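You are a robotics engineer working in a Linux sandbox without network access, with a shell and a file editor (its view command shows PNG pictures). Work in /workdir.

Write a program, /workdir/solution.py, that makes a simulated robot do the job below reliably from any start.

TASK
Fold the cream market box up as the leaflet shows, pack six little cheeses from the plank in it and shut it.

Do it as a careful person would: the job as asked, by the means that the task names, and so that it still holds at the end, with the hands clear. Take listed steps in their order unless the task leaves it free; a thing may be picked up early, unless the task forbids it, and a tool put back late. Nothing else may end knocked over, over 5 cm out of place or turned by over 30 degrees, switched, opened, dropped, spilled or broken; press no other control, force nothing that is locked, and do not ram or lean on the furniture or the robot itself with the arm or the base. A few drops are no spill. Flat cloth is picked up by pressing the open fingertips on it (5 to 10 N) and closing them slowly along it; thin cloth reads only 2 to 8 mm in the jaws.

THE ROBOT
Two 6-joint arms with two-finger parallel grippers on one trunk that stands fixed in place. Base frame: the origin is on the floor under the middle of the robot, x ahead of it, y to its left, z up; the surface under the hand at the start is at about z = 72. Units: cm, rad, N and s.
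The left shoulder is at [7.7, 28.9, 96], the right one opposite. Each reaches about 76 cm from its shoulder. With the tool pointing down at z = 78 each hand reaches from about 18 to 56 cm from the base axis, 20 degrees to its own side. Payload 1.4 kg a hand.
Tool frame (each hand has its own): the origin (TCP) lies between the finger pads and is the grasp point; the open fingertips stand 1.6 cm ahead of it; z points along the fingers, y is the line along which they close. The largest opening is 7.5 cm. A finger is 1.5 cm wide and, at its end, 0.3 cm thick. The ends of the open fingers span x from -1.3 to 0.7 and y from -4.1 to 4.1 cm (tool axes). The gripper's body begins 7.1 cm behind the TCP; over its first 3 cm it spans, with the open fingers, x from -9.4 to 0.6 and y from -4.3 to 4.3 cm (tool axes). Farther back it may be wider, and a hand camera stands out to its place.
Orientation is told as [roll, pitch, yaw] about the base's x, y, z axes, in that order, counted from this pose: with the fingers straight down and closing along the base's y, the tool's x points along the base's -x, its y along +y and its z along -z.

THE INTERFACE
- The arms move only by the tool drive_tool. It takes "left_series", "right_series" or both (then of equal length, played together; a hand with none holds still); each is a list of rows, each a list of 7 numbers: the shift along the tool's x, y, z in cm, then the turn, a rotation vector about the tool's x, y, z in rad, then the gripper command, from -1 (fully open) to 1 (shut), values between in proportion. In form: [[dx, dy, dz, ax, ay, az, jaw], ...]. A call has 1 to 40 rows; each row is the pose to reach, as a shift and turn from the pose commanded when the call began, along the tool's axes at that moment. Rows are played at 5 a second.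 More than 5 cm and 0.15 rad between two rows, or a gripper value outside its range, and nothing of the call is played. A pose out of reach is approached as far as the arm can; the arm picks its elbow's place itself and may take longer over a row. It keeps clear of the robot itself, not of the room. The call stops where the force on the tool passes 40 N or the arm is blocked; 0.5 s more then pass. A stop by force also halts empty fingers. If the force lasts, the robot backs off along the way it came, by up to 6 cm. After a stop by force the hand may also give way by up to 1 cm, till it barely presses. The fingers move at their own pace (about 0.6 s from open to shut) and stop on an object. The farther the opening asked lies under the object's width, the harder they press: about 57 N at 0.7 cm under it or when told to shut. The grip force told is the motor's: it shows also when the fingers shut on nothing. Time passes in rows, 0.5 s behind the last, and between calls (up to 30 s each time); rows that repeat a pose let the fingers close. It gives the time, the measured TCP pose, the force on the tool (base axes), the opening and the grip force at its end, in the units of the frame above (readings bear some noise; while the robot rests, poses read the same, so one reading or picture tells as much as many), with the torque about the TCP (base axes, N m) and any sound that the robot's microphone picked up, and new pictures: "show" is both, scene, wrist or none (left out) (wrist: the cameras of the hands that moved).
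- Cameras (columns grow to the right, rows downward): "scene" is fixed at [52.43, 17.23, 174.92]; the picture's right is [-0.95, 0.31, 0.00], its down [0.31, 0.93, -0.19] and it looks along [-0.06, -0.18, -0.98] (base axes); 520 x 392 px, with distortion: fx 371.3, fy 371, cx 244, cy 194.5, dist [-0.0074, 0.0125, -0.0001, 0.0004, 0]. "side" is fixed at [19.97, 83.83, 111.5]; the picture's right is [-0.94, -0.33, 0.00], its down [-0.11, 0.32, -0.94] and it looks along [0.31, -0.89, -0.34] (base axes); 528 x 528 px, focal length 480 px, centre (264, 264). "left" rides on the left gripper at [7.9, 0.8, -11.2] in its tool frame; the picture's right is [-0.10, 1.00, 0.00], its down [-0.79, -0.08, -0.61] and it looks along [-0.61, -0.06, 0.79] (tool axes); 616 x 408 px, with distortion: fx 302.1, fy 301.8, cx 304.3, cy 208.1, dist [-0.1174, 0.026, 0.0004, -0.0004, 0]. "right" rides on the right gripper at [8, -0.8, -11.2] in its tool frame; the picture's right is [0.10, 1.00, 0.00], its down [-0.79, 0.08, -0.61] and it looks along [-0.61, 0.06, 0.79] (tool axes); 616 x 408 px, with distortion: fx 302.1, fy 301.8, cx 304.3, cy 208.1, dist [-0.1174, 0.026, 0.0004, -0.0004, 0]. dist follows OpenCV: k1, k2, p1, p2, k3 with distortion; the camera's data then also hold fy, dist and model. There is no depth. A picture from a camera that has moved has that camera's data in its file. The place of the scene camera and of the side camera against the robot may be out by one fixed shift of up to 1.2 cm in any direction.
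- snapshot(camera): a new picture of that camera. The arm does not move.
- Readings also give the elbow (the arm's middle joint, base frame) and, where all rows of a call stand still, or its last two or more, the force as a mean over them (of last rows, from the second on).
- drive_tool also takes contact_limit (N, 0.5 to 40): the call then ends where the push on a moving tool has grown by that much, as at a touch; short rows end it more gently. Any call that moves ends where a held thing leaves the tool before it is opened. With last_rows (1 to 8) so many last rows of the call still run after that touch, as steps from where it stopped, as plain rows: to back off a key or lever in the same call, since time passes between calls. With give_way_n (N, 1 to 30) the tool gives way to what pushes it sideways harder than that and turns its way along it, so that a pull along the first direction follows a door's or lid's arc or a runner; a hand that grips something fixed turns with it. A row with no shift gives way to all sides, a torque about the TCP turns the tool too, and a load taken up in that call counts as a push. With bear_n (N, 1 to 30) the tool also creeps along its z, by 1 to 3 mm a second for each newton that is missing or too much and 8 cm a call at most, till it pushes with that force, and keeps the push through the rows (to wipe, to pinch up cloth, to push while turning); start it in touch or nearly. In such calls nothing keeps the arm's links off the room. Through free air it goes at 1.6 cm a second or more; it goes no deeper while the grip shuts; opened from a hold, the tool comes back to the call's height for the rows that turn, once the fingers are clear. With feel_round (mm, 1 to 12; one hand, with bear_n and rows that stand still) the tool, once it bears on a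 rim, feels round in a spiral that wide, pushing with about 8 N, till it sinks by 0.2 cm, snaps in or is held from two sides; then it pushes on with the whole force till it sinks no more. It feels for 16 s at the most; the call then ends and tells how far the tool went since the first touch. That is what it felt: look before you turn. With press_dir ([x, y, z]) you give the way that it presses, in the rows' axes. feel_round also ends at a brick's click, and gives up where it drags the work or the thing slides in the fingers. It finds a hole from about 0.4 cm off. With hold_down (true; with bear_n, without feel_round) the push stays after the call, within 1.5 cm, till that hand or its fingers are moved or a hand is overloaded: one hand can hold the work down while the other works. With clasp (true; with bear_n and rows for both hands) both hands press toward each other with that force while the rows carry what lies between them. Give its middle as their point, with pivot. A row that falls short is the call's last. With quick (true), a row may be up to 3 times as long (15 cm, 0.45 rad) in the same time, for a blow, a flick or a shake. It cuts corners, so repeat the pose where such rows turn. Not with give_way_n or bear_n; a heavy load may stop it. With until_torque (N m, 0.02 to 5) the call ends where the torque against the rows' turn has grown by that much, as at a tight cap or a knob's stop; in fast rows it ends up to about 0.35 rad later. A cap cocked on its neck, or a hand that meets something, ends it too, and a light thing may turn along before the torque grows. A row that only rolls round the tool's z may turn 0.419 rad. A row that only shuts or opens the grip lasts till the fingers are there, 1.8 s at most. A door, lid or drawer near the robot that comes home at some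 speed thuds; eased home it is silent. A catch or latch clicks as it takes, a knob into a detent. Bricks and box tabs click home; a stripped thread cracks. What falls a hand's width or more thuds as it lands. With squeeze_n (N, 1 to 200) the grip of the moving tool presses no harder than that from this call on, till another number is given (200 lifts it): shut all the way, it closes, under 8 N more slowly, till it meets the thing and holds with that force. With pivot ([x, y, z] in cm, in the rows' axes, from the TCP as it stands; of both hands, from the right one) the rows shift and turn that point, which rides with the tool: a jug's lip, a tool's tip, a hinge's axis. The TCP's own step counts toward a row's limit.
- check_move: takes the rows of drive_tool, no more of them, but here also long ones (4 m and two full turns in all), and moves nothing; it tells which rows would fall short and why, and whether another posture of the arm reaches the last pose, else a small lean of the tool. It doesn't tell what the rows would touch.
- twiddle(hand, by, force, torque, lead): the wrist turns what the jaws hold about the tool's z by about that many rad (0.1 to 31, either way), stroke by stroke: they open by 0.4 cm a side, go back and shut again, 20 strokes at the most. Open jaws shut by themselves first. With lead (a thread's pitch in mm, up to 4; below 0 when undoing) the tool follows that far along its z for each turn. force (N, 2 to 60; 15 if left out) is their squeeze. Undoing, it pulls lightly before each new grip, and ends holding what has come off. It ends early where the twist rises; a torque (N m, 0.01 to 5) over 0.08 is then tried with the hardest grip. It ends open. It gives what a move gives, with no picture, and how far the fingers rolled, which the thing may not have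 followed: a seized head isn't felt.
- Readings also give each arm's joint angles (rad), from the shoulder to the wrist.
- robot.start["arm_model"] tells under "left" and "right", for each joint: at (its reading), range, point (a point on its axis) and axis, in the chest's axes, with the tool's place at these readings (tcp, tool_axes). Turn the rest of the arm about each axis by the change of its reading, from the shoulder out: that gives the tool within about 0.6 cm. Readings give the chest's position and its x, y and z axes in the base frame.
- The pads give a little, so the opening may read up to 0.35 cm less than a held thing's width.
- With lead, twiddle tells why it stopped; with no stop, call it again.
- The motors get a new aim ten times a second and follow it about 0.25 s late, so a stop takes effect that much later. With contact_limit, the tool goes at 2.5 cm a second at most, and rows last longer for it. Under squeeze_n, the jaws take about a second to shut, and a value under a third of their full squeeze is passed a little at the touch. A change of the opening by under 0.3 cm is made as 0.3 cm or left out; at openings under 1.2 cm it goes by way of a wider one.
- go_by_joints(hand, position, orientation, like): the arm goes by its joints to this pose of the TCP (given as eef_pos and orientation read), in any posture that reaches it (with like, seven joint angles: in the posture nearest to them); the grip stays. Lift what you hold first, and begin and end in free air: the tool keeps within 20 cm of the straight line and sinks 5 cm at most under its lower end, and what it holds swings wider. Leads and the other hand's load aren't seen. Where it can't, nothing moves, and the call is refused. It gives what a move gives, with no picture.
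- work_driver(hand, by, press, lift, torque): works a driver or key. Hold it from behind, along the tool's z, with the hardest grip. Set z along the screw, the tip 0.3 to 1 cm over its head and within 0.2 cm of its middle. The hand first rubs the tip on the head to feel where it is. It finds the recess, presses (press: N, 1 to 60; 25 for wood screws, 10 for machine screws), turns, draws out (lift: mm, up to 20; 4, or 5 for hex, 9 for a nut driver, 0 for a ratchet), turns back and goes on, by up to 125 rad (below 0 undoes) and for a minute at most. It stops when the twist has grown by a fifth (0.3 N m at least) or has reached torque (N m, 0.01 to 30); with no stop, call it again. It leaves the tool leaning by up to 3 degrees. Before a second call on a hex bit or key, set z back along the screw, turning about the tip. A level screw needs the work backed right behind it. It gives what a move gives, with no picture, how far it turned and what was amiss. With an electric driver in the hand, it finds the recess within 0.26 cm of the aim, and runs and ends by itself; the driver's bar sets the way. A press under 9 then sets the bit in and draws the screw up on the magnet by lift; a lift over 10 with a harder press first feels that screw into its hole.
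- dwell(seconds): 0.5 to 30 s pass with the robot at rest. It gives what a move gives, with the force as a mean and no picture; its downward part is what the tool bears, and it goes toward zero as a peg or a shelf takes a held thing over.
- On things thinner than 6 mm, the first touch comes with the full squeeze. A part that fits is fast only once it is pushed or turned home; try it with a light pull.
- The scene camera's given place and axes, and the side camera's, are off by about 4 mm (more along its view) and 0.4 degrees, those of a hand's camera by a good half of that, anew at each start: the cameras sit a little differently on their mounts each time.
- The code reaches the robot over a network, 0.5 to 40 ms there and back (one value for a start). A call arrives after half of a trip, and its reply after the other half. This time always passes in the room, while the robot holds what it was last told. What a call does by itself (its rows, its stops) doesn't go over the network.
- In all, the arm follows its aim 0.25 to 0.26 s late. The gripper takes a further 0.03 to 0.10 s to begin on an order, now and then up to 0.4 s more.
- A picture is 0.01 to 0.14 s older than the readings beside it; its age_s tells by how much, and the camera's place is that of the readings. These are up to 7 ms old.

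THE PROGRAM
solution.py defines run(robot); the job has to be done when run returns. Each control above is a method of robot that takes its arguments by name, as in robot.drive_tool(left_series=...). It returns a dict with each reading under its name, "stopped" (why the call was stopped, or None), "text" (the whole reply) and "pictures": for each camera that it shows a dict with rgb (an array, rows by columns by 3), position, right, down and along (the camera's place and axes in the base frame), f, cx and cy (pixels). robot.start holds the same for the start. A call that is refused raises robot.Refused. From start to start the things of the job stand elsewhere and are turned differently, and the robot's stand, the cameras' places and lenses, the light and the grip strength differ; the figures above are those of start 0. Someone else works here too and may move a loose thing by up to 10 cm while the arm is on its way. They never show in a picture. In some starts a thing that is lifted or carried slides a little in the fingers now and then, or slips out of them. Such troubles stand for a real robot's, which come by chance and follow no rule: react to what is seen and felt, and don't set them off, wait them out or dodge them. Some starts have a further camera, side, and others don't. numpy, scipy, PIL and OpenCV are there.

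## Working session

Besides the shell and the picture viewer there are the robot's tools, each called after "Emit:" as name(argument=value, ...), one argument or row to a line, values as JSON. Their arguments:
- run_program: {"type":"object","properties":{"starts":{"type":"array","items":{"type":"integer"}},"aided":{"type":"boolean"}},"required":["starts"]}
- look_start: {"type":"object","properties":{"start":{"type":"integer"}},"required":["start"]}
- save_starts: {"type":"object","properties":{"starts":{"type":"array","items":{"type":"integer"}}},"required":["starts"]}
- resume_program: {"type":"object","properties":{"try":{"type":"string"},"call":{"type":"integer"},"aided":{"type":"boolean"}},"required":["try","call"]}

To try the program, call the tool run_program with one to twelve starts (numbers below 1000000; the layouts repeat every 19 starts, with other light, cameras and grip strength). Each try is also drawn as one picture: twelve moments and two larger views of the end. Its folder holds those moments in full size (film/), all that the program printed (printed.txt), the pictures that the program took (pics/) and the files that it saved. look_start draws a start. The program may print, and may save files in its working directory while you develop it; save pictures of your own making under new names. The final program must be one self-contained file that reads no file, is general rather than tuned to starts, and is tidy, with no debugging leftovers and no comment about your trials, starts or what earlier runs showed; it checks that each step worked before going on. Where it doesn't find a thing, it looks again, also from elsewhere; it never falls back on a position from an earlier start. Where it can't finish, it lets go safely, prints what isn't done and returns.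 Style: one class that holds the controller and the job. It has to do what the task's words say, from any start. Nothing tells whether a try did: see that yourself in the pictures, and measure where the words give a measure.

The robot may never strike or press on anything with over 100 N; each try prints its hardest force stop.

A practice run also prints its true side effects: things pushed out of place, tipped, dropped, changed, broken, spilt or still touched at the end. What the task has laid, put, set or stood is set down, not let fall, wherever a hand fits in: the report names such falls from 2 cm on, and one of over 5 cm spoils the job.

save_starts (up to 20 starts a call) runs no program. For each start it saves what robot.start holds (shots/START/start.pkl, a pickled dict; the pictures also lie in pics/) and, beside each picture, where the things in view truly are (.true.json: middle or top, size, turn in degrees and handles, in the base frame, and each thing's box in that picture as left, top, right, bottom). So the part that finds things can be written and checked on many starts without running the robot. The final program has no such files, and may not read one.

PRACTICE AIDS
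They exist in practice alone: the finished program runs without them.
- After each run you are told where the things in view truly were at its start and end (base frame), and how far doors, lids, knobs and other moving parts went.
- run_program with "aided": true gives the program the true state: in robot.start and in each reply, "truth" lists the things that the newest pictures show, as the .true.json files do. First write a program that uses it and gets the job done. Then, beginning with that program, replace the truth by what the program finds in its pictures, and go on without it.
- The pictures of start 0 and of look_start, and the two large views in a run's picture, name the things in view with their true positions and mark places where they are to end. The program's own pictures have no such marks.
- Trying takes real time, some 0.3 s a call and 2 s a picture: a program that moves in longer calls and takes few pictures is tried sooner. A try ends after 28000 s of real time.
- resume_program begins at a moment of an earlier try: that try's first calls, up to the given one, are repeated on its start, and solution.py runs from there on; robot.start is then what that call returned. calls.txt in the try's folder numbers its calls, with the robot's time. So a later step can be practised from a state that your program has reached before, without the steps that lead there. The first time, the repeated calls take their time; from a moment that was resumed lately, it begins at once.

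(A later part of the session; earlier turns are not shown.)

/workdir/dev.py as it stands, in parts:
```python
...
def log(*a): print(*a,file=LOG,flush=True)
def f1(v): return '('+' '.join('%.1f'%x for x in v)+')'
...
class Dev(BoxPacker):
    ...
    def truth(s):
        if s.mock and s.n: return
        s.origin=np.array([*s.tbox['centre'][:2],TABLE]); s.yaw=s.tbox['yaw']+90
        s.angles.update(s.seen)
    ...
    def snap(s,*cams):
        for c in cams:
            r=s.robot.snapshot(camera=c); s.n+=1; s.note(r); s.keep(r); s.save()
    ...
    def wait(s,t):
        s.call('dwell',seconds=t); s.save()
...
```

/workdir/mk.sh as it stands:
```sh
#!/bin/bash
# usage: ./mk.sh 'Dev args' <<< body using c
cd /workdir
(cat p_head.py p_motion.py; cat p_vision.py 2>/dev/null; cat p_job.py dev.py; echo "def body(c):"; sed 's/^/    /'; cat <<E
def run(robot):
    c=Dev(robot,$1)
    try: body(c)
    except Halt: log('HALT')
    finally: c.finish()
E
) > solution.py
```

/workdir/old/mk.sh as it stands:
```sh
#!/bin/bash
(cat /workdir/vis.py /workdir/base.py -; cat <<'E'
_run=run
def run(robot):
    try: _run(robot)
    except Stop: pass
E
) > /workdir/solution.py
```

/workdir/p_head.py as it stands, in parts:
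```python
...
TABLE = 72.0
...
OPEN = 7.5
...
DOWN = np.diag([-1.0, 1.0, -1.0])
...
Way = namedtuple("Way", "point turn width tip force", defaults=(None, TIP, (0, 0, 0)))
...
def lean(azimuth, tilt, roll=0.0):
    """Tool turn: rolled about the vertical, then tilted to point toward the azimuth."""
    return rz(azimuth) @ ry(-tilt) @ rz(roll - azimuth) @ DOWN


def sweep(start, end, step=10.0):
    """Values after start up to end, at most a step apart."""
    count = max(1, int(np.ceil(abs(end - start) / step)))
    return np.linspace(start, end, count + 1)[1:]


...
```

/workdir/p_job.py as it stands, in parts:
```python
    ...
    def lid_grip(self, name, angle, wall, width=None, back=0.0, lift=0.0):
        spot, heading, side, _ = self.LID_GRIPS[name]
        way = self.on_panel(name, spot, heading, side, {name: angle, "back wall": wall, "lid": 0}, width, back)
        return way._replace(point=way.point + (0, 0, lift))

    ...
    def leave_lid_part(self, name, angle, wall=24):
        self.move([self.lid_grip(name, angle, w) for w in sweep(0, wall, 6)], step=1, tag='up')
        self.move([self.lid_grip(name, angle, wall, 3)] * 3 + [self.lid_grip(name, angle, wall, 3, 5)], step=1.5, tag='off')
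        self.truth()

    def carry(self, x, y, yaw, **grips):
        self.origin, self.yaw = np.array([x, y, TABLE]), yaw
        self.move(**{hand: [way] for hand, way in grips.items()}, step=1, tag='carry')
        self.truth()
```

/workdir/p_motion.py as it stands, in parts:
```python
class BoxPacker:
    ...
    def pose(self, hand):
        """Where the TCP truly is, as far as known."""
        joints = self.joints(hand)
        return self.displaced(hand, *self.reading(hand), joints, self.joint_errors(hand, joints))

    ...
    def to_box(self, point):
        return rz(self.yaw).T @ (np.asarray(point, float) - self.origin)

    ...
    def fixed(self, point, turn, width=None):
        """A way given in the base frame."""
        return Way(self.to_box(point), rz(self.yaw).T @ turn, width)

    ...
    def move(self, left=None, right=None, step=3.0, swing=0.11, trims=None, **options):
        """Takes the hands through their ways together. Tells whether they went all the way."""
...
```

View /workdir/tmp/t.png

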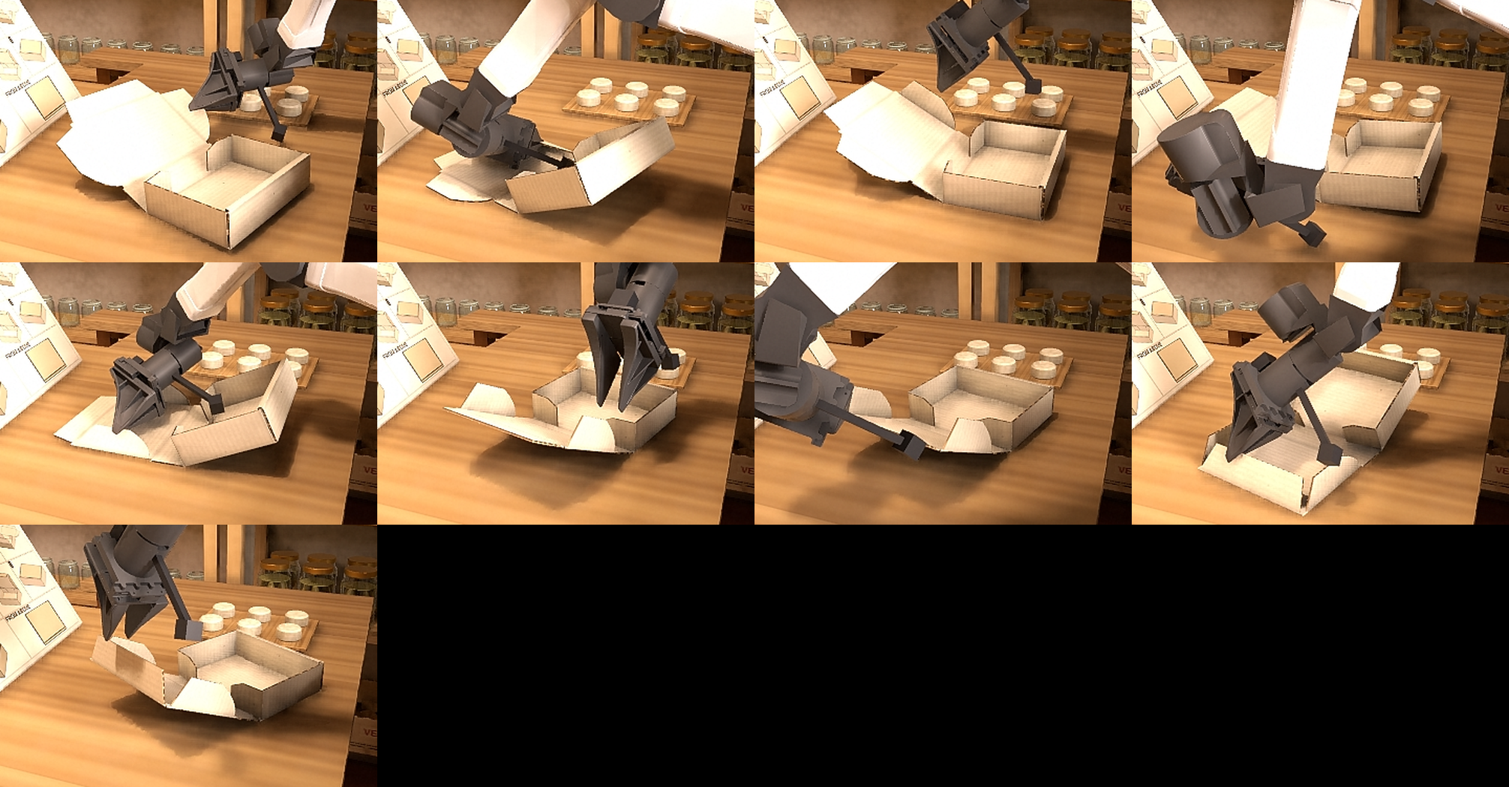

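```bash
cd /workdir && python3 - <<'EOF'
s=open('p_job.py').read()
b=s.index("    def carry(self")
s=s[:b]+'''    def take_cheese(self, centre, pitch=26):
        azimuth = np.degrees(np.arctan2(centre[1] + 30, centre[0] - 6)) + 35
        turn = lean(azimuth, pitch, azimuth)

        def way(height, width=None):
            return self.fixed((*centre[:2], 73.0 + height), turn, width)._replace(tip=(-0.2, 0, 1.6))

        self.move(right=[way(9, OPEN)])
        self.move(right=[way(4), way(1.1)], step=1.5, tag='down')
        self.move(right=[way(1.1, 0)], squeeze_n=4.5, tag='grip')
        self.move(right=[way(4), way(11)], step=1.5, tag='lift')

    def put_cheese(self, row, column, pitch=26):
        def way(u, v, z, width=None):
            return Way((u, v, z), lean(90, pitch, 90), width, (-0.2, 0, 1.6))

        wall, final = (-3.0, -2.3) if row < 0 else (3.9, 3.2)
        self.move(right=[way(wall, 6.2 * column, 11)])
        self.move(right=[way(wall, 6.2 * column, 6), way(wall, 6.2 * column, 3.6)], step=1.2, tag='above')
        self.move(right=[way(final, 5.5 * column, 1.6)], step=0.6, tag='set')
        self.move(right=[way(final, 5.5 * column, 1.6, 5.8)] * 3 + [way(wall, 5.5 * column, 4.5), way(wall, 5.5 * column, 11)], step=1, tag='off')

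'''+s[b:]
open('p_job.py','w').write(s)
EOF
./mk.sh 'resume=(49,144)' <<'EOF'
n='lid flap'
c.move([c.lid_grip(n,a,0,lift=-.5) for a in sweep(125,153)],step=1,tag='over'); c.snap('side')
c.wait(12)
c.move([c.lid_grip(n,a,0,lift=-.2) for a in sweep(153,92)],step=1,tag='back')
for pose in((37,11,40),(33,9,5)):
    c.origin,c.yaw=np.array([*pose[:2],TABLE]),pose[2]
    c.move([c.lid_grip(n,92,0)],step=1,tag='carry')
c.leave_lid_part(n,92)
c.move([c.fixed((32,36,95),DOWN)]); c.snap('scene')
C=sorted([x['centre'] for x in c.cheeses_true]) if not c.mock else [(x,y,74) for x in(36.8,45,53.2) for y in(-9.3,-17.7)]
log(C)
for p,(row,col) in zip(C,((1,0),(1,1),(1,-1),(-1,0),(-1,1),(-1,-1))):
    c.take_cheese(p); c.truth(); c.put_cheese(row,col)
    if not c.mock: c.truth(); log([f1(c.to_box(x['centre'])) for x in c.cheeses_true if x['centre'][1]>-3])
c.snap('side')
EOF
python3 dry.py 0
```

```text
call 1 left table 1.2 rail @6;
call 4 left table 2.2 rail @1;
dry ok
```

```bash
cd /workdir && ls && cat mk.sh && cat p_head.py && cat p_motion.py
```

```text
cam.py
clear.py
crop.py
dev.py
dry.py
kin.py
lg
lib.py
mk.sh
old
p_head.py
p_job.py
p_motion.py
pics
runs
shots
solution.py
start0
tile.py
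tmp
vis.py
#!/bin/bash
# usage: ./mk.sh 'Dev args' <<< body using c
cd /workdir
(cat p_head.py p_motion.py; cat p_vision.py 2>/dev/null; cat p_job.py dev.py; echo "def body(c):"; sed 's/^/    /'; cat <<E
def run(robot):
    c=Dev(robot,$1)
    try: body(c)
    except Halt: log('HALT')
    finally: c.finish()
E
) > solution.py
"""Folds the market box from its flat blank, packs six cheeses and shuts it.

Lengths are in cm and angles in degrees, joint angles in rad. The box frame has
its origin on the table under the middle of the floor, u toward the lid, v to
the left and z up. Panels are described where they lie in the flat blank.
"""
from collections import namedtuple

import cv2
import numpy as np
from scipy.spatial.transform import Rotation

HANDS = ("left", "right")
TABLE = 72.0
CARD = 0.3
OPEN = 7.5
TIP = (0.0, 0.0, 1.6)
DOWN = np.diag([-1.0, 1.0, -1.0])
JOINTS = [0, 1, 3, 4, 5, 6]
STIFFNESS = np.array([80.0, 80.0, 80.0, 12.0, 12.0, 10.0])
FLEX = np.radians([0.0, 0.0, 0.0, 1.1, 1.0, 1.0])

# A place for a hand: its point `tip` (tool axes) at `point`, pushing with `force`.
Way = namedtuple("Way", "point turn width tip force", defaults=(None, TIP, (0, 0, 0)))
Panel = namedtuple("Panel", "parent pivot axis outline")


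def mirrored(outline):
    return [(u, -v) for u, v in outline]


def whole(half):
    return half + mirrored(half)[::-1]


SIDE = [(-6.8, 9.65), (6.8, 9.65), (6.8, 14.52), (-6.8, 14.52)]
FRONT_EAR = [(-6.8, 9.95), (-12.75, 9.95), (-12.75, 13.25), (-10.8, 14.3), (-6.8, 14.3)]
BACK_EAR = [(6.8, 9.95), (12.6, 9.95), (12.6, 13.25), (10.7, 14.3), (6.8, 14.3)]
WING = [(12.7, 9.2), (24.65, 9.2), (23.25, 13.25), (17.2, 13.25), (14.9, 11.98), (13.37, 10.58)]
INNER = [(-17.45, 3.7), (-17.75, 3.8), (-17.75, 6.8), (-17.45, 6.9), (-17.45, 9.1), (-12.75, 9.35)]
PANELS = {
    "floor": Panel(None, None, None, whole([(-7.15, 9.65), (7.15, 9.65)])),
    "left side": Panel("floor", (0, 9.65), (1, 0, 0), SIDE),
    "right side": Panel("floor", (0, -9.65), (-1, 0, 0), mirrored(SIDE)),
    "left front ear": Panel("left side", (-6.8, 0), (0, 1, 0), FRONT_EAR),
    "right front ear": Panel("right side", (-6.8, 0), (0, 1, 0), mirrored(FRONT_EAR)),
    "left back ear": Panel("left side", (6.8, 0), (0, -1, 0), BACK_EAR),
    "right back ear": Panel("right side", (6.8, 0), (0, -1, 0), mirrored(BACK_EAR)),
    "front wall": Panel("floor", (-7.15, 0), (0, 1, 0), whole([(-12.05, 9.65), (-7.15, 9.65)])),
    "wall top": Panel("front wall", (-12.05, 0), (0, 1, 0), whole([(-12.75, 9.35), (-12.05, 9.35)])),
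    "inner wall": Panel("wall top", (-12.75, 0), (0, 1, 0), whole(INNER)),
    "back wall": Panel("floor", (7.15, 0), (0, -1, 0), whole([(7.15, 9.65), (12.1, 9.65)])),
    "lid": Panel("back wall", (12.1, 0), (0, -1, 0), whole([(12.1, 9.2), (25.35, 9.2)])),
    "left lid wing": Panel("lid", (0, 9.2), (1, 0, 0), WING),
    "right lid wing": Panel("lid", (0, -9.2), (-1, 0, 0), mirrored(WING)),
    "lid flap": Panel("lid", (25.35, 0), (0, -1, 0), whole([(25.35, 8.65), (29.5, 7.45)])),
}


def spin(vector):
    """Matrix of a rotation vector in rad."""
    angle = np.sqrt(np.dot(vector, vector))
    if angle < 1e-12:
        return np.eye(3)
    x, y, z = np.asarray(vector) / angle
    cross = np.array([[0, -z, y], [z, 0, -x], [-y, x, 0]])
    return np.eye(3) + np.sin(angle) * cross + (1 - np.cos(angle)) * cross @ cross


def unspin(matrix):
    return Rotation.from_matrix(matrix).as_rotvec()


def rx(angle):
    return spin([np.radians(angle), 0, 0])


def ry(angle):
    return spin([0, np.radians(angle), 0])


def rz(angle):
    return spin([0, 0, np.radians(angle)])


def lean(azimuth, tilt, roll=0.0):
    """Tool turn: rolled about the vertical, then tilted to point toward the azimuth."""
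    return rz(azimuth) @ ry(-tilt) @ rz(roll - azimuth) @ DOWN


def sweep(start, end, step=10.0):
    """Values after start up to end, at most a step apart."""
    count = max(1, int(np.ceil(abs(end - start) / step)))
    return np.linspace(start, end, count + 1)[1:]


def panel_frames(angles):
    """Turn and shift that take each panel from the flat blank to the box frame."""
    frames = {}
    for name, panel in PANELS.items():
        if panel.parent is None:
            frames[name] = (np.eye(3), np.array([0, 0, CARD / 2]))
            continue
        turn, shift = frames[panel.parent]
        fold = spin(np.radians(angles[name]) * np.array(panel.axis, float))
        pivot = np.array([*panel.pivot, 0.0])
        frames[name] = (turn @ fold, shift + turn @ (pivot - fold @ pivot))
    return frames


class Failed(Exception):
    """A step could not be done."""


class BoxPacker:
    def __init__(self, robot):
        self.robot = robot
        self.reply = robot.start
        self.arms = {hand: self.arm_model(robot.start, hand) for hand in HANDS}
        self.offsets = {hand: np.zeros(6) for hand in HANDS}
        self.mounts = {hand: np.zeros(3) for hand in HANDS}
        self.origin = np.array([0.0, 0.0, TABLE])
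        self.yaw = 0.0
        self.angles = {name: 0.0 for name in PANELS if name != "floor"}
        self.widths = {hand: OPEN for hand in HANDS}
        self.commands, self.goals = {}, {}
        for hand in HANDS:
            self.resync(hand)

    # ------------------------------------------------------------ kinematics

    @staticmethod
    def arm_model(start, hand):
        model = start["arm_model"][hand]
        chest = np.array(start["chest position"], float)
        axes = np.array(model["axis"], float)[JOINTS]
        left, _, right = np.linalg.svd(np.array(model["tool_axes"]).T)
        return {"at": np.array(model["at"])[JOINTS], "range": np.array(model["range"])[JOINTS],
                "points": np.array(model["point"])[JOINTS] + chest,
                "axes": axes / np.linalg.norm(axes, axis=1)[:, None],
                "tcp": np.array(model["tcp"]) + chest, "turn": left @ right}

    def forward(self, hand, joints):
        """Place and turn of the TCP, and a point and the axis of each joint."""
        arm = self.arms[hand]
        turn, shift, points, axes = np.eye(3), np.zeros(3), [], []
        for point, axis, angle in zip(arm["points"], arm["axes"], joints - arm["at"]):
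            points.append(turn @ point + shift)
            axes.append(turn @ axis)
            step = spin(axis * angle)
            shift = shift + turn @ (point - step @ point)
            turn = turn @ step
        return turn @ arm["tcp"] + shift, turn @ arm["turn"], np.array(points), np.array(axes)

    def inverse(self, hand, place, turn, joints):
        """Joint angles for a pose, near the given ones, and how far they fall short."""
        limits = self.arms[hand]["range"] + self.offsets[hand][:, None]
        for _ in range(40):
            at, now, points, axes = self.forward(hand, joints)
            error = np.r_[place - at, 20 * unspin(turn @ now.T)]
            if np.linalg.norm(error) < 0.05:
                break
            jacobian = np.vstack([np.cross(axes, at - points).T, 20 * axes.T])
            step = np.linalg.solve(jacobian.T @ jacobian + np.eye(6), jacobian.T @ error)
            step *= min(1.0, 0.4 / np.abs(step).max())
            joints = np.clip(joints + step, limits[:, 0], limits[:, 1])
        return joints, np.linalg.norm(error)

    def joint_errors(self, hand, joints):
        """True joint angles less those read: fixed offsets and the sag of the wrist."""
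        place, turn, points, axes = self.forward(hand, joints)
        torque = np.cross(place - 12 * turn[:, 2] - points, [0, 0, -0.0785])
        torque[3] += np.cross(points[4] - points[3], [0, 0, -0.039])
        return self.offsets[hand] + FLEX * (torque * axes).sum(1)

    def displaced(self, hand, place, turn, joints, change):
        """A pose as it is after the joints have moved by a small change."""
        before, after = self.forward(hand, joints), self.forward(hand, joints + change)
        return place + after[0] - before[0], after[1] @ before[1].T @ turn

    def joints(self, hand):
        return np.array(self.reply[hand + "_joint angles"])[JOINTS]

    def reading(self, hand):
        turn = Rotation.from_euler("xyz", self.reply[hand + "_orientation"]).as_matrix() @ DOWN
        return np.array(self.reply[hand + "_eef_pos"], float), turn

    def pose(self, hand):
        """Where the TCP truly is, as far as known."""
        joints = self.joints(hand)
        return self.displaced(hand, *self.reading(hand), joints, self.joint_errors(hand, joints))

    def to_world(self, point):
        return self.origin + rz(self.yaw) @ np.asarray(point, float)

    def to_box(self, point):
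        return rz(self.yaw).T @ (np.asarray(point, float) - self.origin)

    def where(self, hand, tip=TIP):
        """A point of the tool in the box frame."""
        place, turn = self.pose(hand)
        return self.to_box(place + turn @ np.array(tip, float))

    # ---------------------------------------------------------------- motion

    def resync(self, hand):
        self.commands[hand] = self.reading(hand)
        self.goals[hand] = (*self.pose(hand), np.zeros(3), np.zeros(3))

    def fixed(self, point, turn, width=None):
        """A way given in the base frame."""
        return Way(self.to_box(point), rz(self.yaw).T @ turn, width)

    def plan(self, hand, ways, step, swing, trim):
        """Rows through the ways: the true pose meant, its command and the opening."""
        place, turn, force, lead = self.goals[hand][:3] + (self.goals[hand][3:] or (np.zeros(3),))
        width, joints, rows = self.widths[hand], self.joints(hand), []
        for way in ways:
            tip = np.array(way.tip, float)
            first, last = place + turn @ tip, self.to_world(way.point)
            twist = unspin(turn.T @ rz(self.yaw) @ way.turn)
            push = rz(self.yaw) @ np.array(way.force, float)
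            width = width if way.width is None else way.width
            count = int(np.ceil(max(1, np.linalg.norm(last - first) / step, np.linalg.norm(twist) / swing,
                                    np.linalg.norm(push - force) / 2.5, np.linalg.norm(trim - lead) / 0.6)))
            for part in np.arange(1, count + 1) / count:
                now, point = turn @ spin(twist * part), first + (last - first) * part
                goal = (point - now @ tip, now, force + (push - force) * part, lead + (trim - lead) * part)
                joints, _ = self.inverse(hand, goal[0], now, joints)
                _, _, points, axes = self.forward(hand, joints)
                change = np.cross(axes, point - points) @ goal[2] / 100 * (1 / STIFFNESS + FLEX)
                change -= self.joint_errors(hand, joints)
                rows.append((goal, self.displaced(hand, goal[0] + goal[3], now, joints, change), width))
            place, turn, force, lead = goal
        return rows

    def series(self, hand, rows):
        place, turn = self.commands[hand]
        return [[*map(float, turn.T @ (p - place)), *map(float, unspin(turn.T @ t)),
                 float(np.clip(1 - 2 * width / OPEN, -1, 1))] for _, (p, t), width in rows]

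    def move(self, left=None, right=None, step=3.0, swing=0.11, trims=None, **options):
        """Takes the hands through their ways together. Tells whether they went all the way."""
        plans = {hand: self.plan(hand, ways, step, swing, (trims or {}).get(hand, np.zeros(3)))
                 for hand, ways in zip(HANDS, (left, right)) if ways}
        length = max(map(len, plans.values()))
        for first in range(0, length, 40):
            parts = {hand: (rows + rows[-1:] * (length - len(rows)))[first:first + 40]
                     for hand, rows in plans.items()}
            self.call("drive_tool", **{hand + "_series": self.series(hand, rows)
                                       for hand, rows in parts.items()}, **options)
            for hand, rows in parts.items():
                self.goals[hand], self.commands[hand], self.widths[hand] = rows[-1]
            if self.reply["stopped"] or "out of reach" in self.reply["text"]:
                for hand in parts:
                    self.resync(hand)
                return False
        return True

    def strive(self, trims, along, rounds=3, within=0.35, **ways):
        """Moves, then leads the commands by what a load keeps the hands short along a direction."""
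        self.move(**ways, step=0.8, trims=trims)
        for _ in range(rounds):
            misses = {hand: (way[-1].point - self.where(hand, way[-1].tip)) @ along for hand, way in ways.items()}
            if max(map(abs, misses.values())) < within:
                break
            for hand, miss in misses.items():
                trims[hand] = np.clip(trims.get(hand, 0) + miss * rz(self.yaw) @ along, -4, 4)
            self.move(**{hand: way[-1:] for hand, way in ways.items()}, step=0.8, trims=trims)

    def here(self, hand):
        """The way at which a hand is now."""
        return Way(self.where(hand), rz(-self.yaw) @ self.pose(hand)[1])

    def call(self, control, **arguments):
        self.reply = getattr(self.robot, control)(**arguments)

    def on_panel(self, name, spot, heading, side, angles=None, width=None, back=0.0):
        """The way that has the fingers flat on both faces of a panel.

        The fingertips are at the spot, or so far back from it, and point toward the heading, both
        as in the flat blank. The camera is to the left (side 1) or right (-1) of the heading.
        """
        turn, shift = panel_frames({**self.angles, **(angles or {})})[name]
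        along, camera = rz(heading)[:, 0], side * rz(heading)[:, 1]
        point = turn @ (np.array([*spot, 0.0]) - back * along) + shift
        return Way(point, turn @ np.column_stack([camera, np.cross(along, camera), along]), width)
```

```bash
cd /workdir && cat p_job.py && cat dev.py && tail -60 solution.py
```

```text
    # ------------------------------------------------------------------- job

    def pin_and_lift(self):
        thumb = (-0.6, -3.75, 1.6)
        pin, start = lean(-90, 15, -90), rz(12) @ rx(15) @ DOWN
        self.move([Way((0, 10.6, 8), pin, 0)], [Way((0, -15.8, 8), start, OPEN, thumb)])
        self.move([Way((0, 10.6, 1.2), pin), Way((0, 10.6, 0.5), pin, force=(0, 0, -3)),
                   Way((0, 10.6, 0.5), pin, force=(0, -3, -13))],
                  [Way((0, -15.5, 1.5), start, tip=thumb)], step=1.5)
        self.move(right=[Way((0, -15.5, -0.9), start, tip=thumb), Way((0, -13.2, -0.7), start, tip=thumb),
                         Way((0, -14.5, 0), start, tip=thumb, force=(0, 7.5, -3))], step=0.7)

        def arc(angle, turn, push, radius=24.2):
            along = rx(-angle)[:, 1]
            return Way((0, 9.65, 0) - radius * along, turn @ DOWN, tip=thumb, force=push * along)

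        self.move(right=[arc(7, rz(12) @ rx(15), 7.5), arc(11, rz(12) @ rx(15) @ ry(-30), 6.5),
                         arc(13, rz(-10) @ rx(35) @ ry(-30), 5.5), arc(13, rx(55) @ ry(-25), 3),
                         arc(10, rx(55) @ ry(-25), 0, 21.0)], step=1.2)

    def side_grip(self, hand, angle, width=None, back=0.0, lift=0.0, u=0.0, tilt=30):
        sign = 1 if hand == "left" else -1
        name = hand + " side"
        way = self.on_panel(name, (u, sign * 11.05), sign * (tilt - 90), -sign, {name: angle}, width, back)
        return way._replace(point=way.point + (0, 0, lift))

    @staticmethod
    def tipped(way, pivot, turn):
        """A way that rides with the box as this is turned about a point."""
        return way._replace(point=pivot + turn @ (way.point - np.array(pivot, float)), turn=turn @ way.turn)

    def act(self, hand, ways, **options):
        return self.move(**{hand: ways}, **options)

    def crease_side(self, hand, start):
        self.act(hand, [self.side_grip(hand, a, lift=-0.7) for a in sweep(start, 142)], step=1, tag='over')
        self.wait(12)
        self.act(hand, [self.side_grip(hand, a, lift=-0.3) for a in sweep(142, 88)], step=1)
        self.angles[hand + " side"] = 86

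    def fold_ear(self, hand, end, first, final=140):
        sign = 1 if hand == "left" else -1
        name, side = hand + (" back ear" if end > 0 else " front ear"), hand + " side"

        def grip(angle, wall=72, width=None, back=0.0):
            return self.on_panel(name, (end * 10.0, sign * 12.0), -sign * 90, -sign * end,
                                 {name: angle, side: wall}, width, back)

        start = grip(first, 72, 4.5)
        over = grip(0, self.angles[side]).point
        self.act(hand, [start._replace(point=over + (0, 0, 6))])
        self.act(hand, [start._replace(point=over)], step=1.5)
        self.act(hand, [grip(first, 68, 0)] * 5, squeeze_n=30, tag='pinch')
        self.act(hand, [grip(a) for a in sweep(first, final, 6)], step=1, tag='over')
        self.wait(10)
        self.act(hand, [grip(a) for a in sweep(final, 88, 6)], step=1, tag='back')
        self.act(hand, [grip(88, 74, 3.0)] * 3 + [grip(88, 74, 3.0, 6)], step=1.5, tag='off')

    def take_side(self, hand, u=0.0, tilt=30):
        rest = self.angles[hand + " side"]
        self.act(hand, [self.side_grip(hand, rest, 3.5, back=1, lift=6, u=u, tilt=tilt)])
        self.act(hand, [self.side_grip(hand, rest, 3.5, u=u, tilt=tilt)], step=1.5)
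        self.act(hand, [self.side_grip(hand, rest, 0, u=u, tilt=tilt)] * 5 + [self.side_grip(hand, 88, u=u, tilt=tilt)], squeeze_n=50, tag='took')

    def leave_side(self, hand, u=0.0, tilt=30):
        self.act(hand, [self.side_grip(hand, 85, 3.0, u=u, tilt=tilt)] * 3 + [self.side_grip(hand, 85, 3.0, back=1, lift=6, u=u, tilt=tilt)], step=1.5)

    def pitch_front(self, top=63):
        grips = {hand: self.side_grip(hand, 88, tilt=-10) for hand in HANDS}

        def ways(hand, angles):
            tipped = [self.tipped(grips[hand], (-7.15, 0, 0), ry(-a)) for a in angles]
            return [way._replace(point=way.point + (a / 5.3, 0, 0)) for way, a in zip(tipped, angles)]

        for part in (sweep(0, 20, 4), sweep(20, top, 4)):
            self.move(*(ways(hand, part) for hand in HANDS), step=2, tag='pitch')
        self.snap('side')
        self.wait(8)
        self.move(*(ways(hand, sweep(top, 0, 4)) for hand in HANDS), step=2, tag='unpitch')

    def roll_front(self, v=-3.0):
        def way(u, z, width, tilt=0.0, outer=0.3, force=(0, 0, 0)):
            return Way((u, v, z), rx(18) @ ry(-tilt) @ rz(90) @ DOWN, width, (0, -width / 2 - outer, 1.6), force)

        def edge(angle, gap=0.0, lift=0.0):
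            sin, cos = np.sin(np.radians(angle)), np.cos(np.radians(angle))
            return way(-7.3 - 10.9 * cos - gap, 10.4 * sin - 1.9 + lift, 0, np.interp(angle, (30, 70), (10, 20)),
                       force=(np.interp(angle, (30, 90), (0, 2.5)), 0, 0))

        def over(angle, reach=4.2):
            sin, cos = np.sin(np.radians(angle)), np.cos(np.radians(angle))
            u = -7.15 + 0.5 * sin + reach * sin - 0.2 * cos + np.interp(angle, (0, 20), (0, 0.5))
            push = np.interp(angle, (0, 20), (2.5, 4.5))
            return way(u, 5.05 + reach * cos + 0.2 * sin, np.interp(angle, (0, 60), (0, 6.0)), np.interp(angle, (0, 70), (20, 0)),
                       0.3, (push * cos, 0, -push * sin))

        def inward(angle, reach=3.6):
            sin, cos = np.sin(np.radians(angle)), np.cos(np.radians(angle))
            u = -6.45 + reach * sin - 0.15 * cos
            width = u + 7.4 + np.interp(angle, (100, 130), (1.4, 0))
            return way(u, 5.0 + reach * cos + 0.15 * sin, width, 0, 0, (0, 0, -np.interp(angle, (100, 125, 150), (6, 8, 4))))

        def grip(z, width, down=0.0, u=-6.8):
            return Way((u, v, z), rx(18) @ rz(90) @ DOWN, width, TIP, (0, 0, -down))

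        start, held = self.angles["front wall"], self.held("left")
        self.move(right=[edge(start, 1.2, 9)])
        self.move(right=[edge(start, 1.2, -0.5)], step=1.5)
        self.move(right=[edge(a) for a in sweep(start, 90, 5)], step=1.2, tag='90')
        self.move(right=[over(a) for a in sweep(0, 70, 8)], step=0.8, tag='t70')
        self.follow("left", held)
        self.move(right=[inward(100)], step=0.8, tag='t100')
        self.follow("left", held)
        self.move(right=[inward(a) for a in sweep(100, 125, 6)], step=0.8, tag='t125')
        self.move(right=[inward(a) for a in sweep(125, 145, 6)], step=0.8, tag='t145')
        self.move(right=[grip(0.7, 3.8, 2.5, -5.4)] * 3, step=0.8, tag='low')
        self.move(right=[grip(0.7, 0, 1)] * 8, squeeze_n=200, tag='shut')
        self.move(right=[grip(0.7, 1.6)] * 3 + [grip(3.5, 1.6)], step=1)
        self.move(right=[grip(3.5, 0)] * 7, squeeze_n=20)
        self.move(right=[grip(2.5, 0, 30), grip(2.5, 0)], tag='drag')
        self.move(right=[grip(2.5, 2.5)] * 3 + [grip(7, 2.5)], step=1.5)
        press = [Way((-6.8, v, z), rx(18) @ rz(45) @ DOWN, 0, TIP, (0, 0, -f)) for z, f in ((7, 0), (5.3, 0), (5.3, 25), (5.3, 0), (8, 0))]
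        self.move(right=press, step=1, tag='press')

    def pitch_back(self, top=72):
        grip = self.side_grip("left", 90, u=2, tilt=48, lift=0.4)

        def ways(angles):
            tipped = [self.tipped(grip, (7.15, 0, 0), ry(a)) for a in angles]
            return [way._replace(point=way.point - (a / 4.0, 0, 0)) for way, a in zip(tipped, angles)]

        for part in (sweep(0, 20, 4), sweep(20, 40, 4), sweep(40, top, 4)):
            self.move(ways(part), step=2, tag='pitch')
        self.wait(10)
        self.move(ways(sweep(top, 0, 4)), step=2, tag='unpitch')

    def held(self, hand):
        place, turn = self.pose(hand)
        return self.where(hand), rz(-self.yaw) @ turn

    def follow(self, hand, held):
        place, turn = self.pose(hand)
        self.yaw += np.degrees(unspin(turn @ (rz(self.yaw) @ held[1]).T)[2])
        self.origin[:2] += (place + turn @ np.array(TIP) - self.to_world(held[0]))[:2]

    def front_grip(self, hand, width=None, lift=0.0, v=5.0, tilt=32):
        sign = 1 if hand == "left" else -1
        return Way((-6.8, sign * v, 2.2 + lift), rx(-sign * tilt) @ rz(-sign * 90) @ DOWN, width)

    def take_front(self, hand):
        self.act(hand, [self.front_grip(hand, 3.8, 7)])
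        self.act(hand, [self.front_grip(hand, 3.8)], step=1.5)
        self.act(hand, [self.front_grip(hand, 0)] * 5, squeeze_n=50, tag='front')

    def leave_front(self, hand):
        self.act(hand, [self.front_grip(hand, 3.5)] * 3 + [self.front_grip(hand, 3.5, 8)], step=1.5)

    LID_GRIPS = {"right lid wing": ((19.5, -11.6), 65, 1, 25), "left lid wing": ((19.5, 11.6), -62, -1, 25),
                 "lid flap": ((27.7, -5.0), -142, -1, 12)}

    def lid_grip(self, name, angle, wall, width=None, back=0.0, lift=0.0):
        spot, heading, side, _ = self.LID_GRIPS[name]
        way = self.on_panel(name, spot, heading, side, {name: angle, "back wall": wall, "lid": 0}, width, back)
        return way._replace(point=way.point + (0, 0, lift))

    def take_lid_part(self, name):
        wall, first = self.angles["back wall"] + 0.7 * self.angles["lid"], self.LID_GRIPS[name][3]
        grip = self.lid_grip(name, first, wall)._replace(point=self.lid_grip(name, 0, wall).point)
        outside = grip._replace(point=self.lid_grip(name, 0, wall, back=4.5).point, width=5.5)
        self.move([outside._replace(point=outside.point + (0, 0, 8))])
        self.move([outside, grip], step=1.5, tag='at')
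        self.move([grip._replace(width=0)] * 6, squeeze_n=50, tag='pinch')
        return wall

    def crease_lid_part(self, name, wall, final):
        first = self.LID_GRIPS[name][3]
        down = [self.lid_grip(name, a, w) for a, w in zip(np.linspace(first, 50, 5), np.linspace(wall, 0, 5))]
        self.move(down, step=1, tag='down')
        self.move([self.lid_grip(name, a, 0, lift=-0.5) for a in sweep(50, final)], step=1, tag='over')
        self.snap('side')
        self.wait(12)
        self.move([self.lid_grip(name, a, 0, lift=-0.2) for a in sweep(final, 0.6 * final)], step=1, tag='back')

    def leave_lid_part(self, name, angle, wall=24):
        self.move([self.lid_grip(name, angle, w) for w in sweep(0, wall, 6)], step=1, tag='up')
        self.move([self.lid_grip(name, angle, wall, 3)] * 3 + [self.lid_grip(name, angle, wall, 3, 5)], step=1.5, tag='off')
        self.truth()

    def take_cheese(self, centre, pitch=26):
        azimuth = np.degrees(np.arctan2(centre[1] + 30, centre[0] - 6)) + 35
        turn = lean(azimuth, pitch, azimuth)

        def way(height, width=None):
            return self.fixed((*centre[:2], 73.0 + height), turn, width)._replace(tip=(-0.2, 0, 1.6))

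        self.move(right=[way(9, OPEN)])
        self.move(right=[way(4), way(1.1)], step=1.5, tag='down')
        self.move(right=[way(1.1, 0)], squeeze_n=4.5, tag='grip')
        self.move(right=[way(4), way(11)], step=1.5, tag='lift')

    def put_cheese(self, row, column, pitch=26):
        def way(u, v, z, width=None):
            return Way((u, v, z), lean(90, pitch, 90), width, (-0.2, 0, 1.6))

        wall, final = (-3.0, -2.3) if row < 0 else (3.9, 3.2)
        self.move(right=[way(wall, 6.2 * column, 11)])
        self.move(right=[way(wall, 6.2 * column, 6), way(wall, 6.2 * column, 3.6)], step=1.2, tag='above')
        self.move(right=[way(final, 5.5 * column, 1.6)], step=0.6, tag='set')
        self.move(right=[way(final, 5.5 * column, 1.6, 5.8)] * 3 + [way(wall, 5.5 * column, 4.5), way(wall, 5.5 * column, 11)], step=1, tag='off')

    def carry(self, x, y, yaw, **grips):
        self.origin, self.yaw = np.array([x, y, TABLE]), yaw
        self.move(**{hand: [way] for hand, way in grips.items()}, step=1, tag='carry')
        self.truth()

# ---------------------------------------------------------------- development only
import pickle, glob, copy, os
np.set_printoptions(precision=2,suppress=True,linewidth=200)
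LOG=open('log.txt','w')
def log(*a): print(*a,file=LOG,flush=True)
def f1(v): return '('+' '.join('%.1f'%x for x in v)+')'
def short(k): return ''.join(x[0] for x in k.split()).upper()
class Halt(Exception): pass
KNOWN={0:dict(left=[0.07,-0.64,1.02,-0.59,-0.67,-1.93],right=[-0.16,2.25,-3.37,4.19,2.87,-2.42])}
class Dev(BoxPacker):
    strict=True; hide=()
    def __init__(s,robot,resume=None,known=None):
        s.n=0; s.states={}; s.true={}; s.tag=''; s.tips={h:TIP for h in HANDS}; s.shots=[]; s.tbox=None; s.seen={}
        s.mock='mock' in robot.start
        if resume:
            run,call=resume; s.robot=robot
            s.states={k:v for k,v in pickle.load(open(glob.glob('/workdir/runs/%03d_*/state.pkl'%run)[0],'rb')).items() if k<=call}
            s.__dict__.update(copy.deepcopy(s.states[call])); s.n=call; s.mock='mock' in robot.start
            s.reply=robot.setpose(s.reply) if s.mock else robot.start
        else:
            super().__init__(robot)
            if known is not None:
                for h in HANDS: s.offsets[h]=np.radians(KNOWN[known][h]); s.resync(h)
        s.note()
    def save(s):
        d={k:v for k,v in s.__dict__.items() if k not in('robot','states','reply','shots')}
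        d['reply']={k:v for k,v in s.reply.items() if k not in('pictures','text','arm_model','truth')}
        s.states[s.n]=copy.deepcopy(d)
    def finish(s):
        pickle.dump(s.states,open('state.pkl','wb')); pickle.dump(s.shots,open('shots.pkl','wb'))
    def note(s,reply=None):
        t=(reply or s.reply).get('truth'); s.seen={}; s.cheeses_true=[]
        for x in (t['things'] if isinstance(t,dict) else t) if t else []:
            if x['name']=='cream market box': s.tbox=x
            if x['name']=='little cheese': s.cheeses_true.append(x)
            if 'now' in x: s.seen[x['name'][17:]]=x['now']
        s.true.update(s.seen)
    def truth(s):
        if s.mock and s.n: return
        s.origin=np.array([*s.tbox['centre'][:2],TABLE]); s.yaw=s.tbox['yaw']+90
        s.angles.update(s.seen)
    def call(s,control,**a):
        super().call(control,**a); s.n+=1; s.note()
    def snap(s,*cams):
        for c in cams:
            r=s.robot.snapshot(camera=c); s.n+=1; s.note(r); s.keep(r); s.save()
    def keep(s,r=None):
        s.shots.append(dict(n=s.n,pictures=(r or s.reply)['pictures'],reply={k:v for k,v in s.reply.items() if k not in('pictures','text')},true=dict(s.true),seen=dict(s.seen),box=s.tbox,angles=dict(s.angles),origin=s.origin.copy(),yaw=s.yaw))
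    def status(s):
        if not s.tbox or s.mock: return ''
        return ' B%s%+.0f/%d '%(f1(s.to_box(s.tbox['centre'])[:2]),s.tbox['yaw']+90-s.yaw,s.tbox['tilt'])+' '.join('%s=%.0f'%(short(k),v) for k,v in s.seen.items() if abs(v)>1.4 and short(k) not in s.hide)
    def wait(s,t):
        s.call('dwell',seconds=t); s.save()
    def move(s,left=None,right=None,tag='',**k):
        ok=super().move(left,right,**k); t=''
        for h,w in zip(HANDS,(left,right)):
            if not w: continue
            p=s.where(h,w[-1].tip); t+=' %s%s d%s F%s'%(h[0],f1(p),f1(p-w[-1].point),f1(rz(-s.yaw)@s.reply[h+'_force']))
            g=s.reply[h+'_grip_width']
            if abs(g-s.widths[h])>.12: t+=' w%.2f'%g
        extra=[l for l in s.reply['text'].split('\n') if not l.startswith(('time','left_','right_','chest','truth','stop')) and 'joints allow' not in l and 'picture' not in l]
        log('%d %s'%(s.n,tag)+t+s.status(),s.reply['stopped'] or '',*extra)
        if s.reply.get('pictures'): s.keep()
        s.save()
        if not ok and s.strict and not s.reply['stopped'] and not s.mock: raise Halt
        return ok
        s.states[s.n]=copy.deepcopy(d)
    def finish(s):
        pickle.dump(s.states,open('state.pkl','wb')); pickle.dump(s.shots,open('shots.pkl','wb'))
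    def note(s,reply=None):
        t=(reply or s.reply).get('truth'); s.seen={}; s.cheeses_true=[]
        for x in (t['things'] if isinstance(t,dict) else t) if t else []:
            if x['name']=='cream market box': s.tbox=x
            if x['name']=='little cheese': s.cheeses_true.append(x)
            if 'now' in x: s.seen[x['name'][17:]]=x['now']
        s.true.update(s.seen)
    def truth(s):
        if s.mock and s.n: return
        s.origin=np.array([*s.tbox['centre'][:2],TABLE]); s.yaw=s.tbox['yaw']+90
        s.angles.update(s.seen)
    def call(s,control,**a):
        super().call(control,**a); s.n+=1; s.note()
    def snap(s,*cams):
        for c in cams:
            r=s.robot.snapshot(camera=c); s.n+=1; s.note(r); s.keep(r); s.save()
    def keep(s,r=None):
        s.shots.append(dict(n=s.n,pictures=(r or s.reply)['pictures'],reply={k:v for k,v in s.reply.items() if k not in('pictures','text')},true=dict(s.true),seen=dict(s.seen),box=s.tbox,angles=dict(s.angles),origin=s.origin.copy(),yaw=s.yaw))
    def status(s):
        if not s.tbox or s.mock: return ''
        return ' B%s%+.0f/%d '%(f1(s.to_box(s.tbox['centre'])[:2]),s.tbox['yaw']+90-s.yaw,s.tbox['tilt'])+' '.join('%s=%.0f'%(short(k),v) for k,v in s.seen.items() if abs(v)>1.4 and short(k) not in s.hide)
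    def wait(s,t):
        s.call('dwell',seconds=t); s.save()
    def move(s,left=None,right=None,tag='',**k):
        ok=super().move(left,right,**k); t=''
        for h,w in zip(HANDS,(left,right)):
            if not w: continue
            p=s.where(h,w[-1].tip); t+=' %s%s d%s F%s'%(h[0],f1(p),f1(p-w[-1].point),f1(rz(-s.yaw)@s.reply[h+'_force']))
            g=s.reply[h+'_grip_width']
            if abs(g-s.widths[h])>.12: t+=' w%.2f'%g
        extra=[l for l in s.reply['text'].split('\n') if not l.startswith(('time','left_','right_','chest','truth','stop')) and 'joints allow' not in l and 'picture' not in l]
        log('%d %s'%(s.n,tag)+t+s.status(),s.reply['stopped'] or '',*extra)
        if s.reply.get('pictures'): s.keep()
        s.save()
        if not ok and s.strict and not s.reply['stopped'] and not s.mock: raise Halt
        return ok
def body(c):
    n='lid flap'
    c.move([c.lid_grip(n,a,0,lift=-.5) for a in sweep(125,153)],step=1,tag='over'); c.snap('side')
    c.wait(12)
    c.move([c.lid_grip(n,a,0,lift=-.2) for a in sweep(153,92)],step=1,tag='back')
    for pose in((37,11,40),(33,9,5)):
        c.origin,c.yaw=np.array([*pose[:2],TABLE]),pose[2]
        c.move([c.lid_grip(n,92,0)],step=1,tag='carry')
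    c.leave_lid_part(n,92)
    c.move([c.fixed((32,36,95),DOWN)]); c.snap('scene')
    C=sorted([x['centre'] for x in c.cheeses_true]) if not c.mock else [(x,y,74) for x in(36.8,45,53.2) for y in(-9.3,-17.7)]
    log(C)
    for p,(row,col) in zip(C,((1,0),(1,1),(1,-1),(-1,0),(-1,1),(-1,-1))):
        c.take_cheese(p); c.truth(); c.put_cheese(row,col)
        if not c.mock: c.truth(); log([f1(c.to_box(x['centre'])) for x in c.cheeses_true if x['centre'][1]>-3])
    c.snap('side')
def run(robot):
    c=Dev(robot,resume=(49,144))
    try: body(c)
    except Halt: log('HALT')
    finally: c.finish()
```

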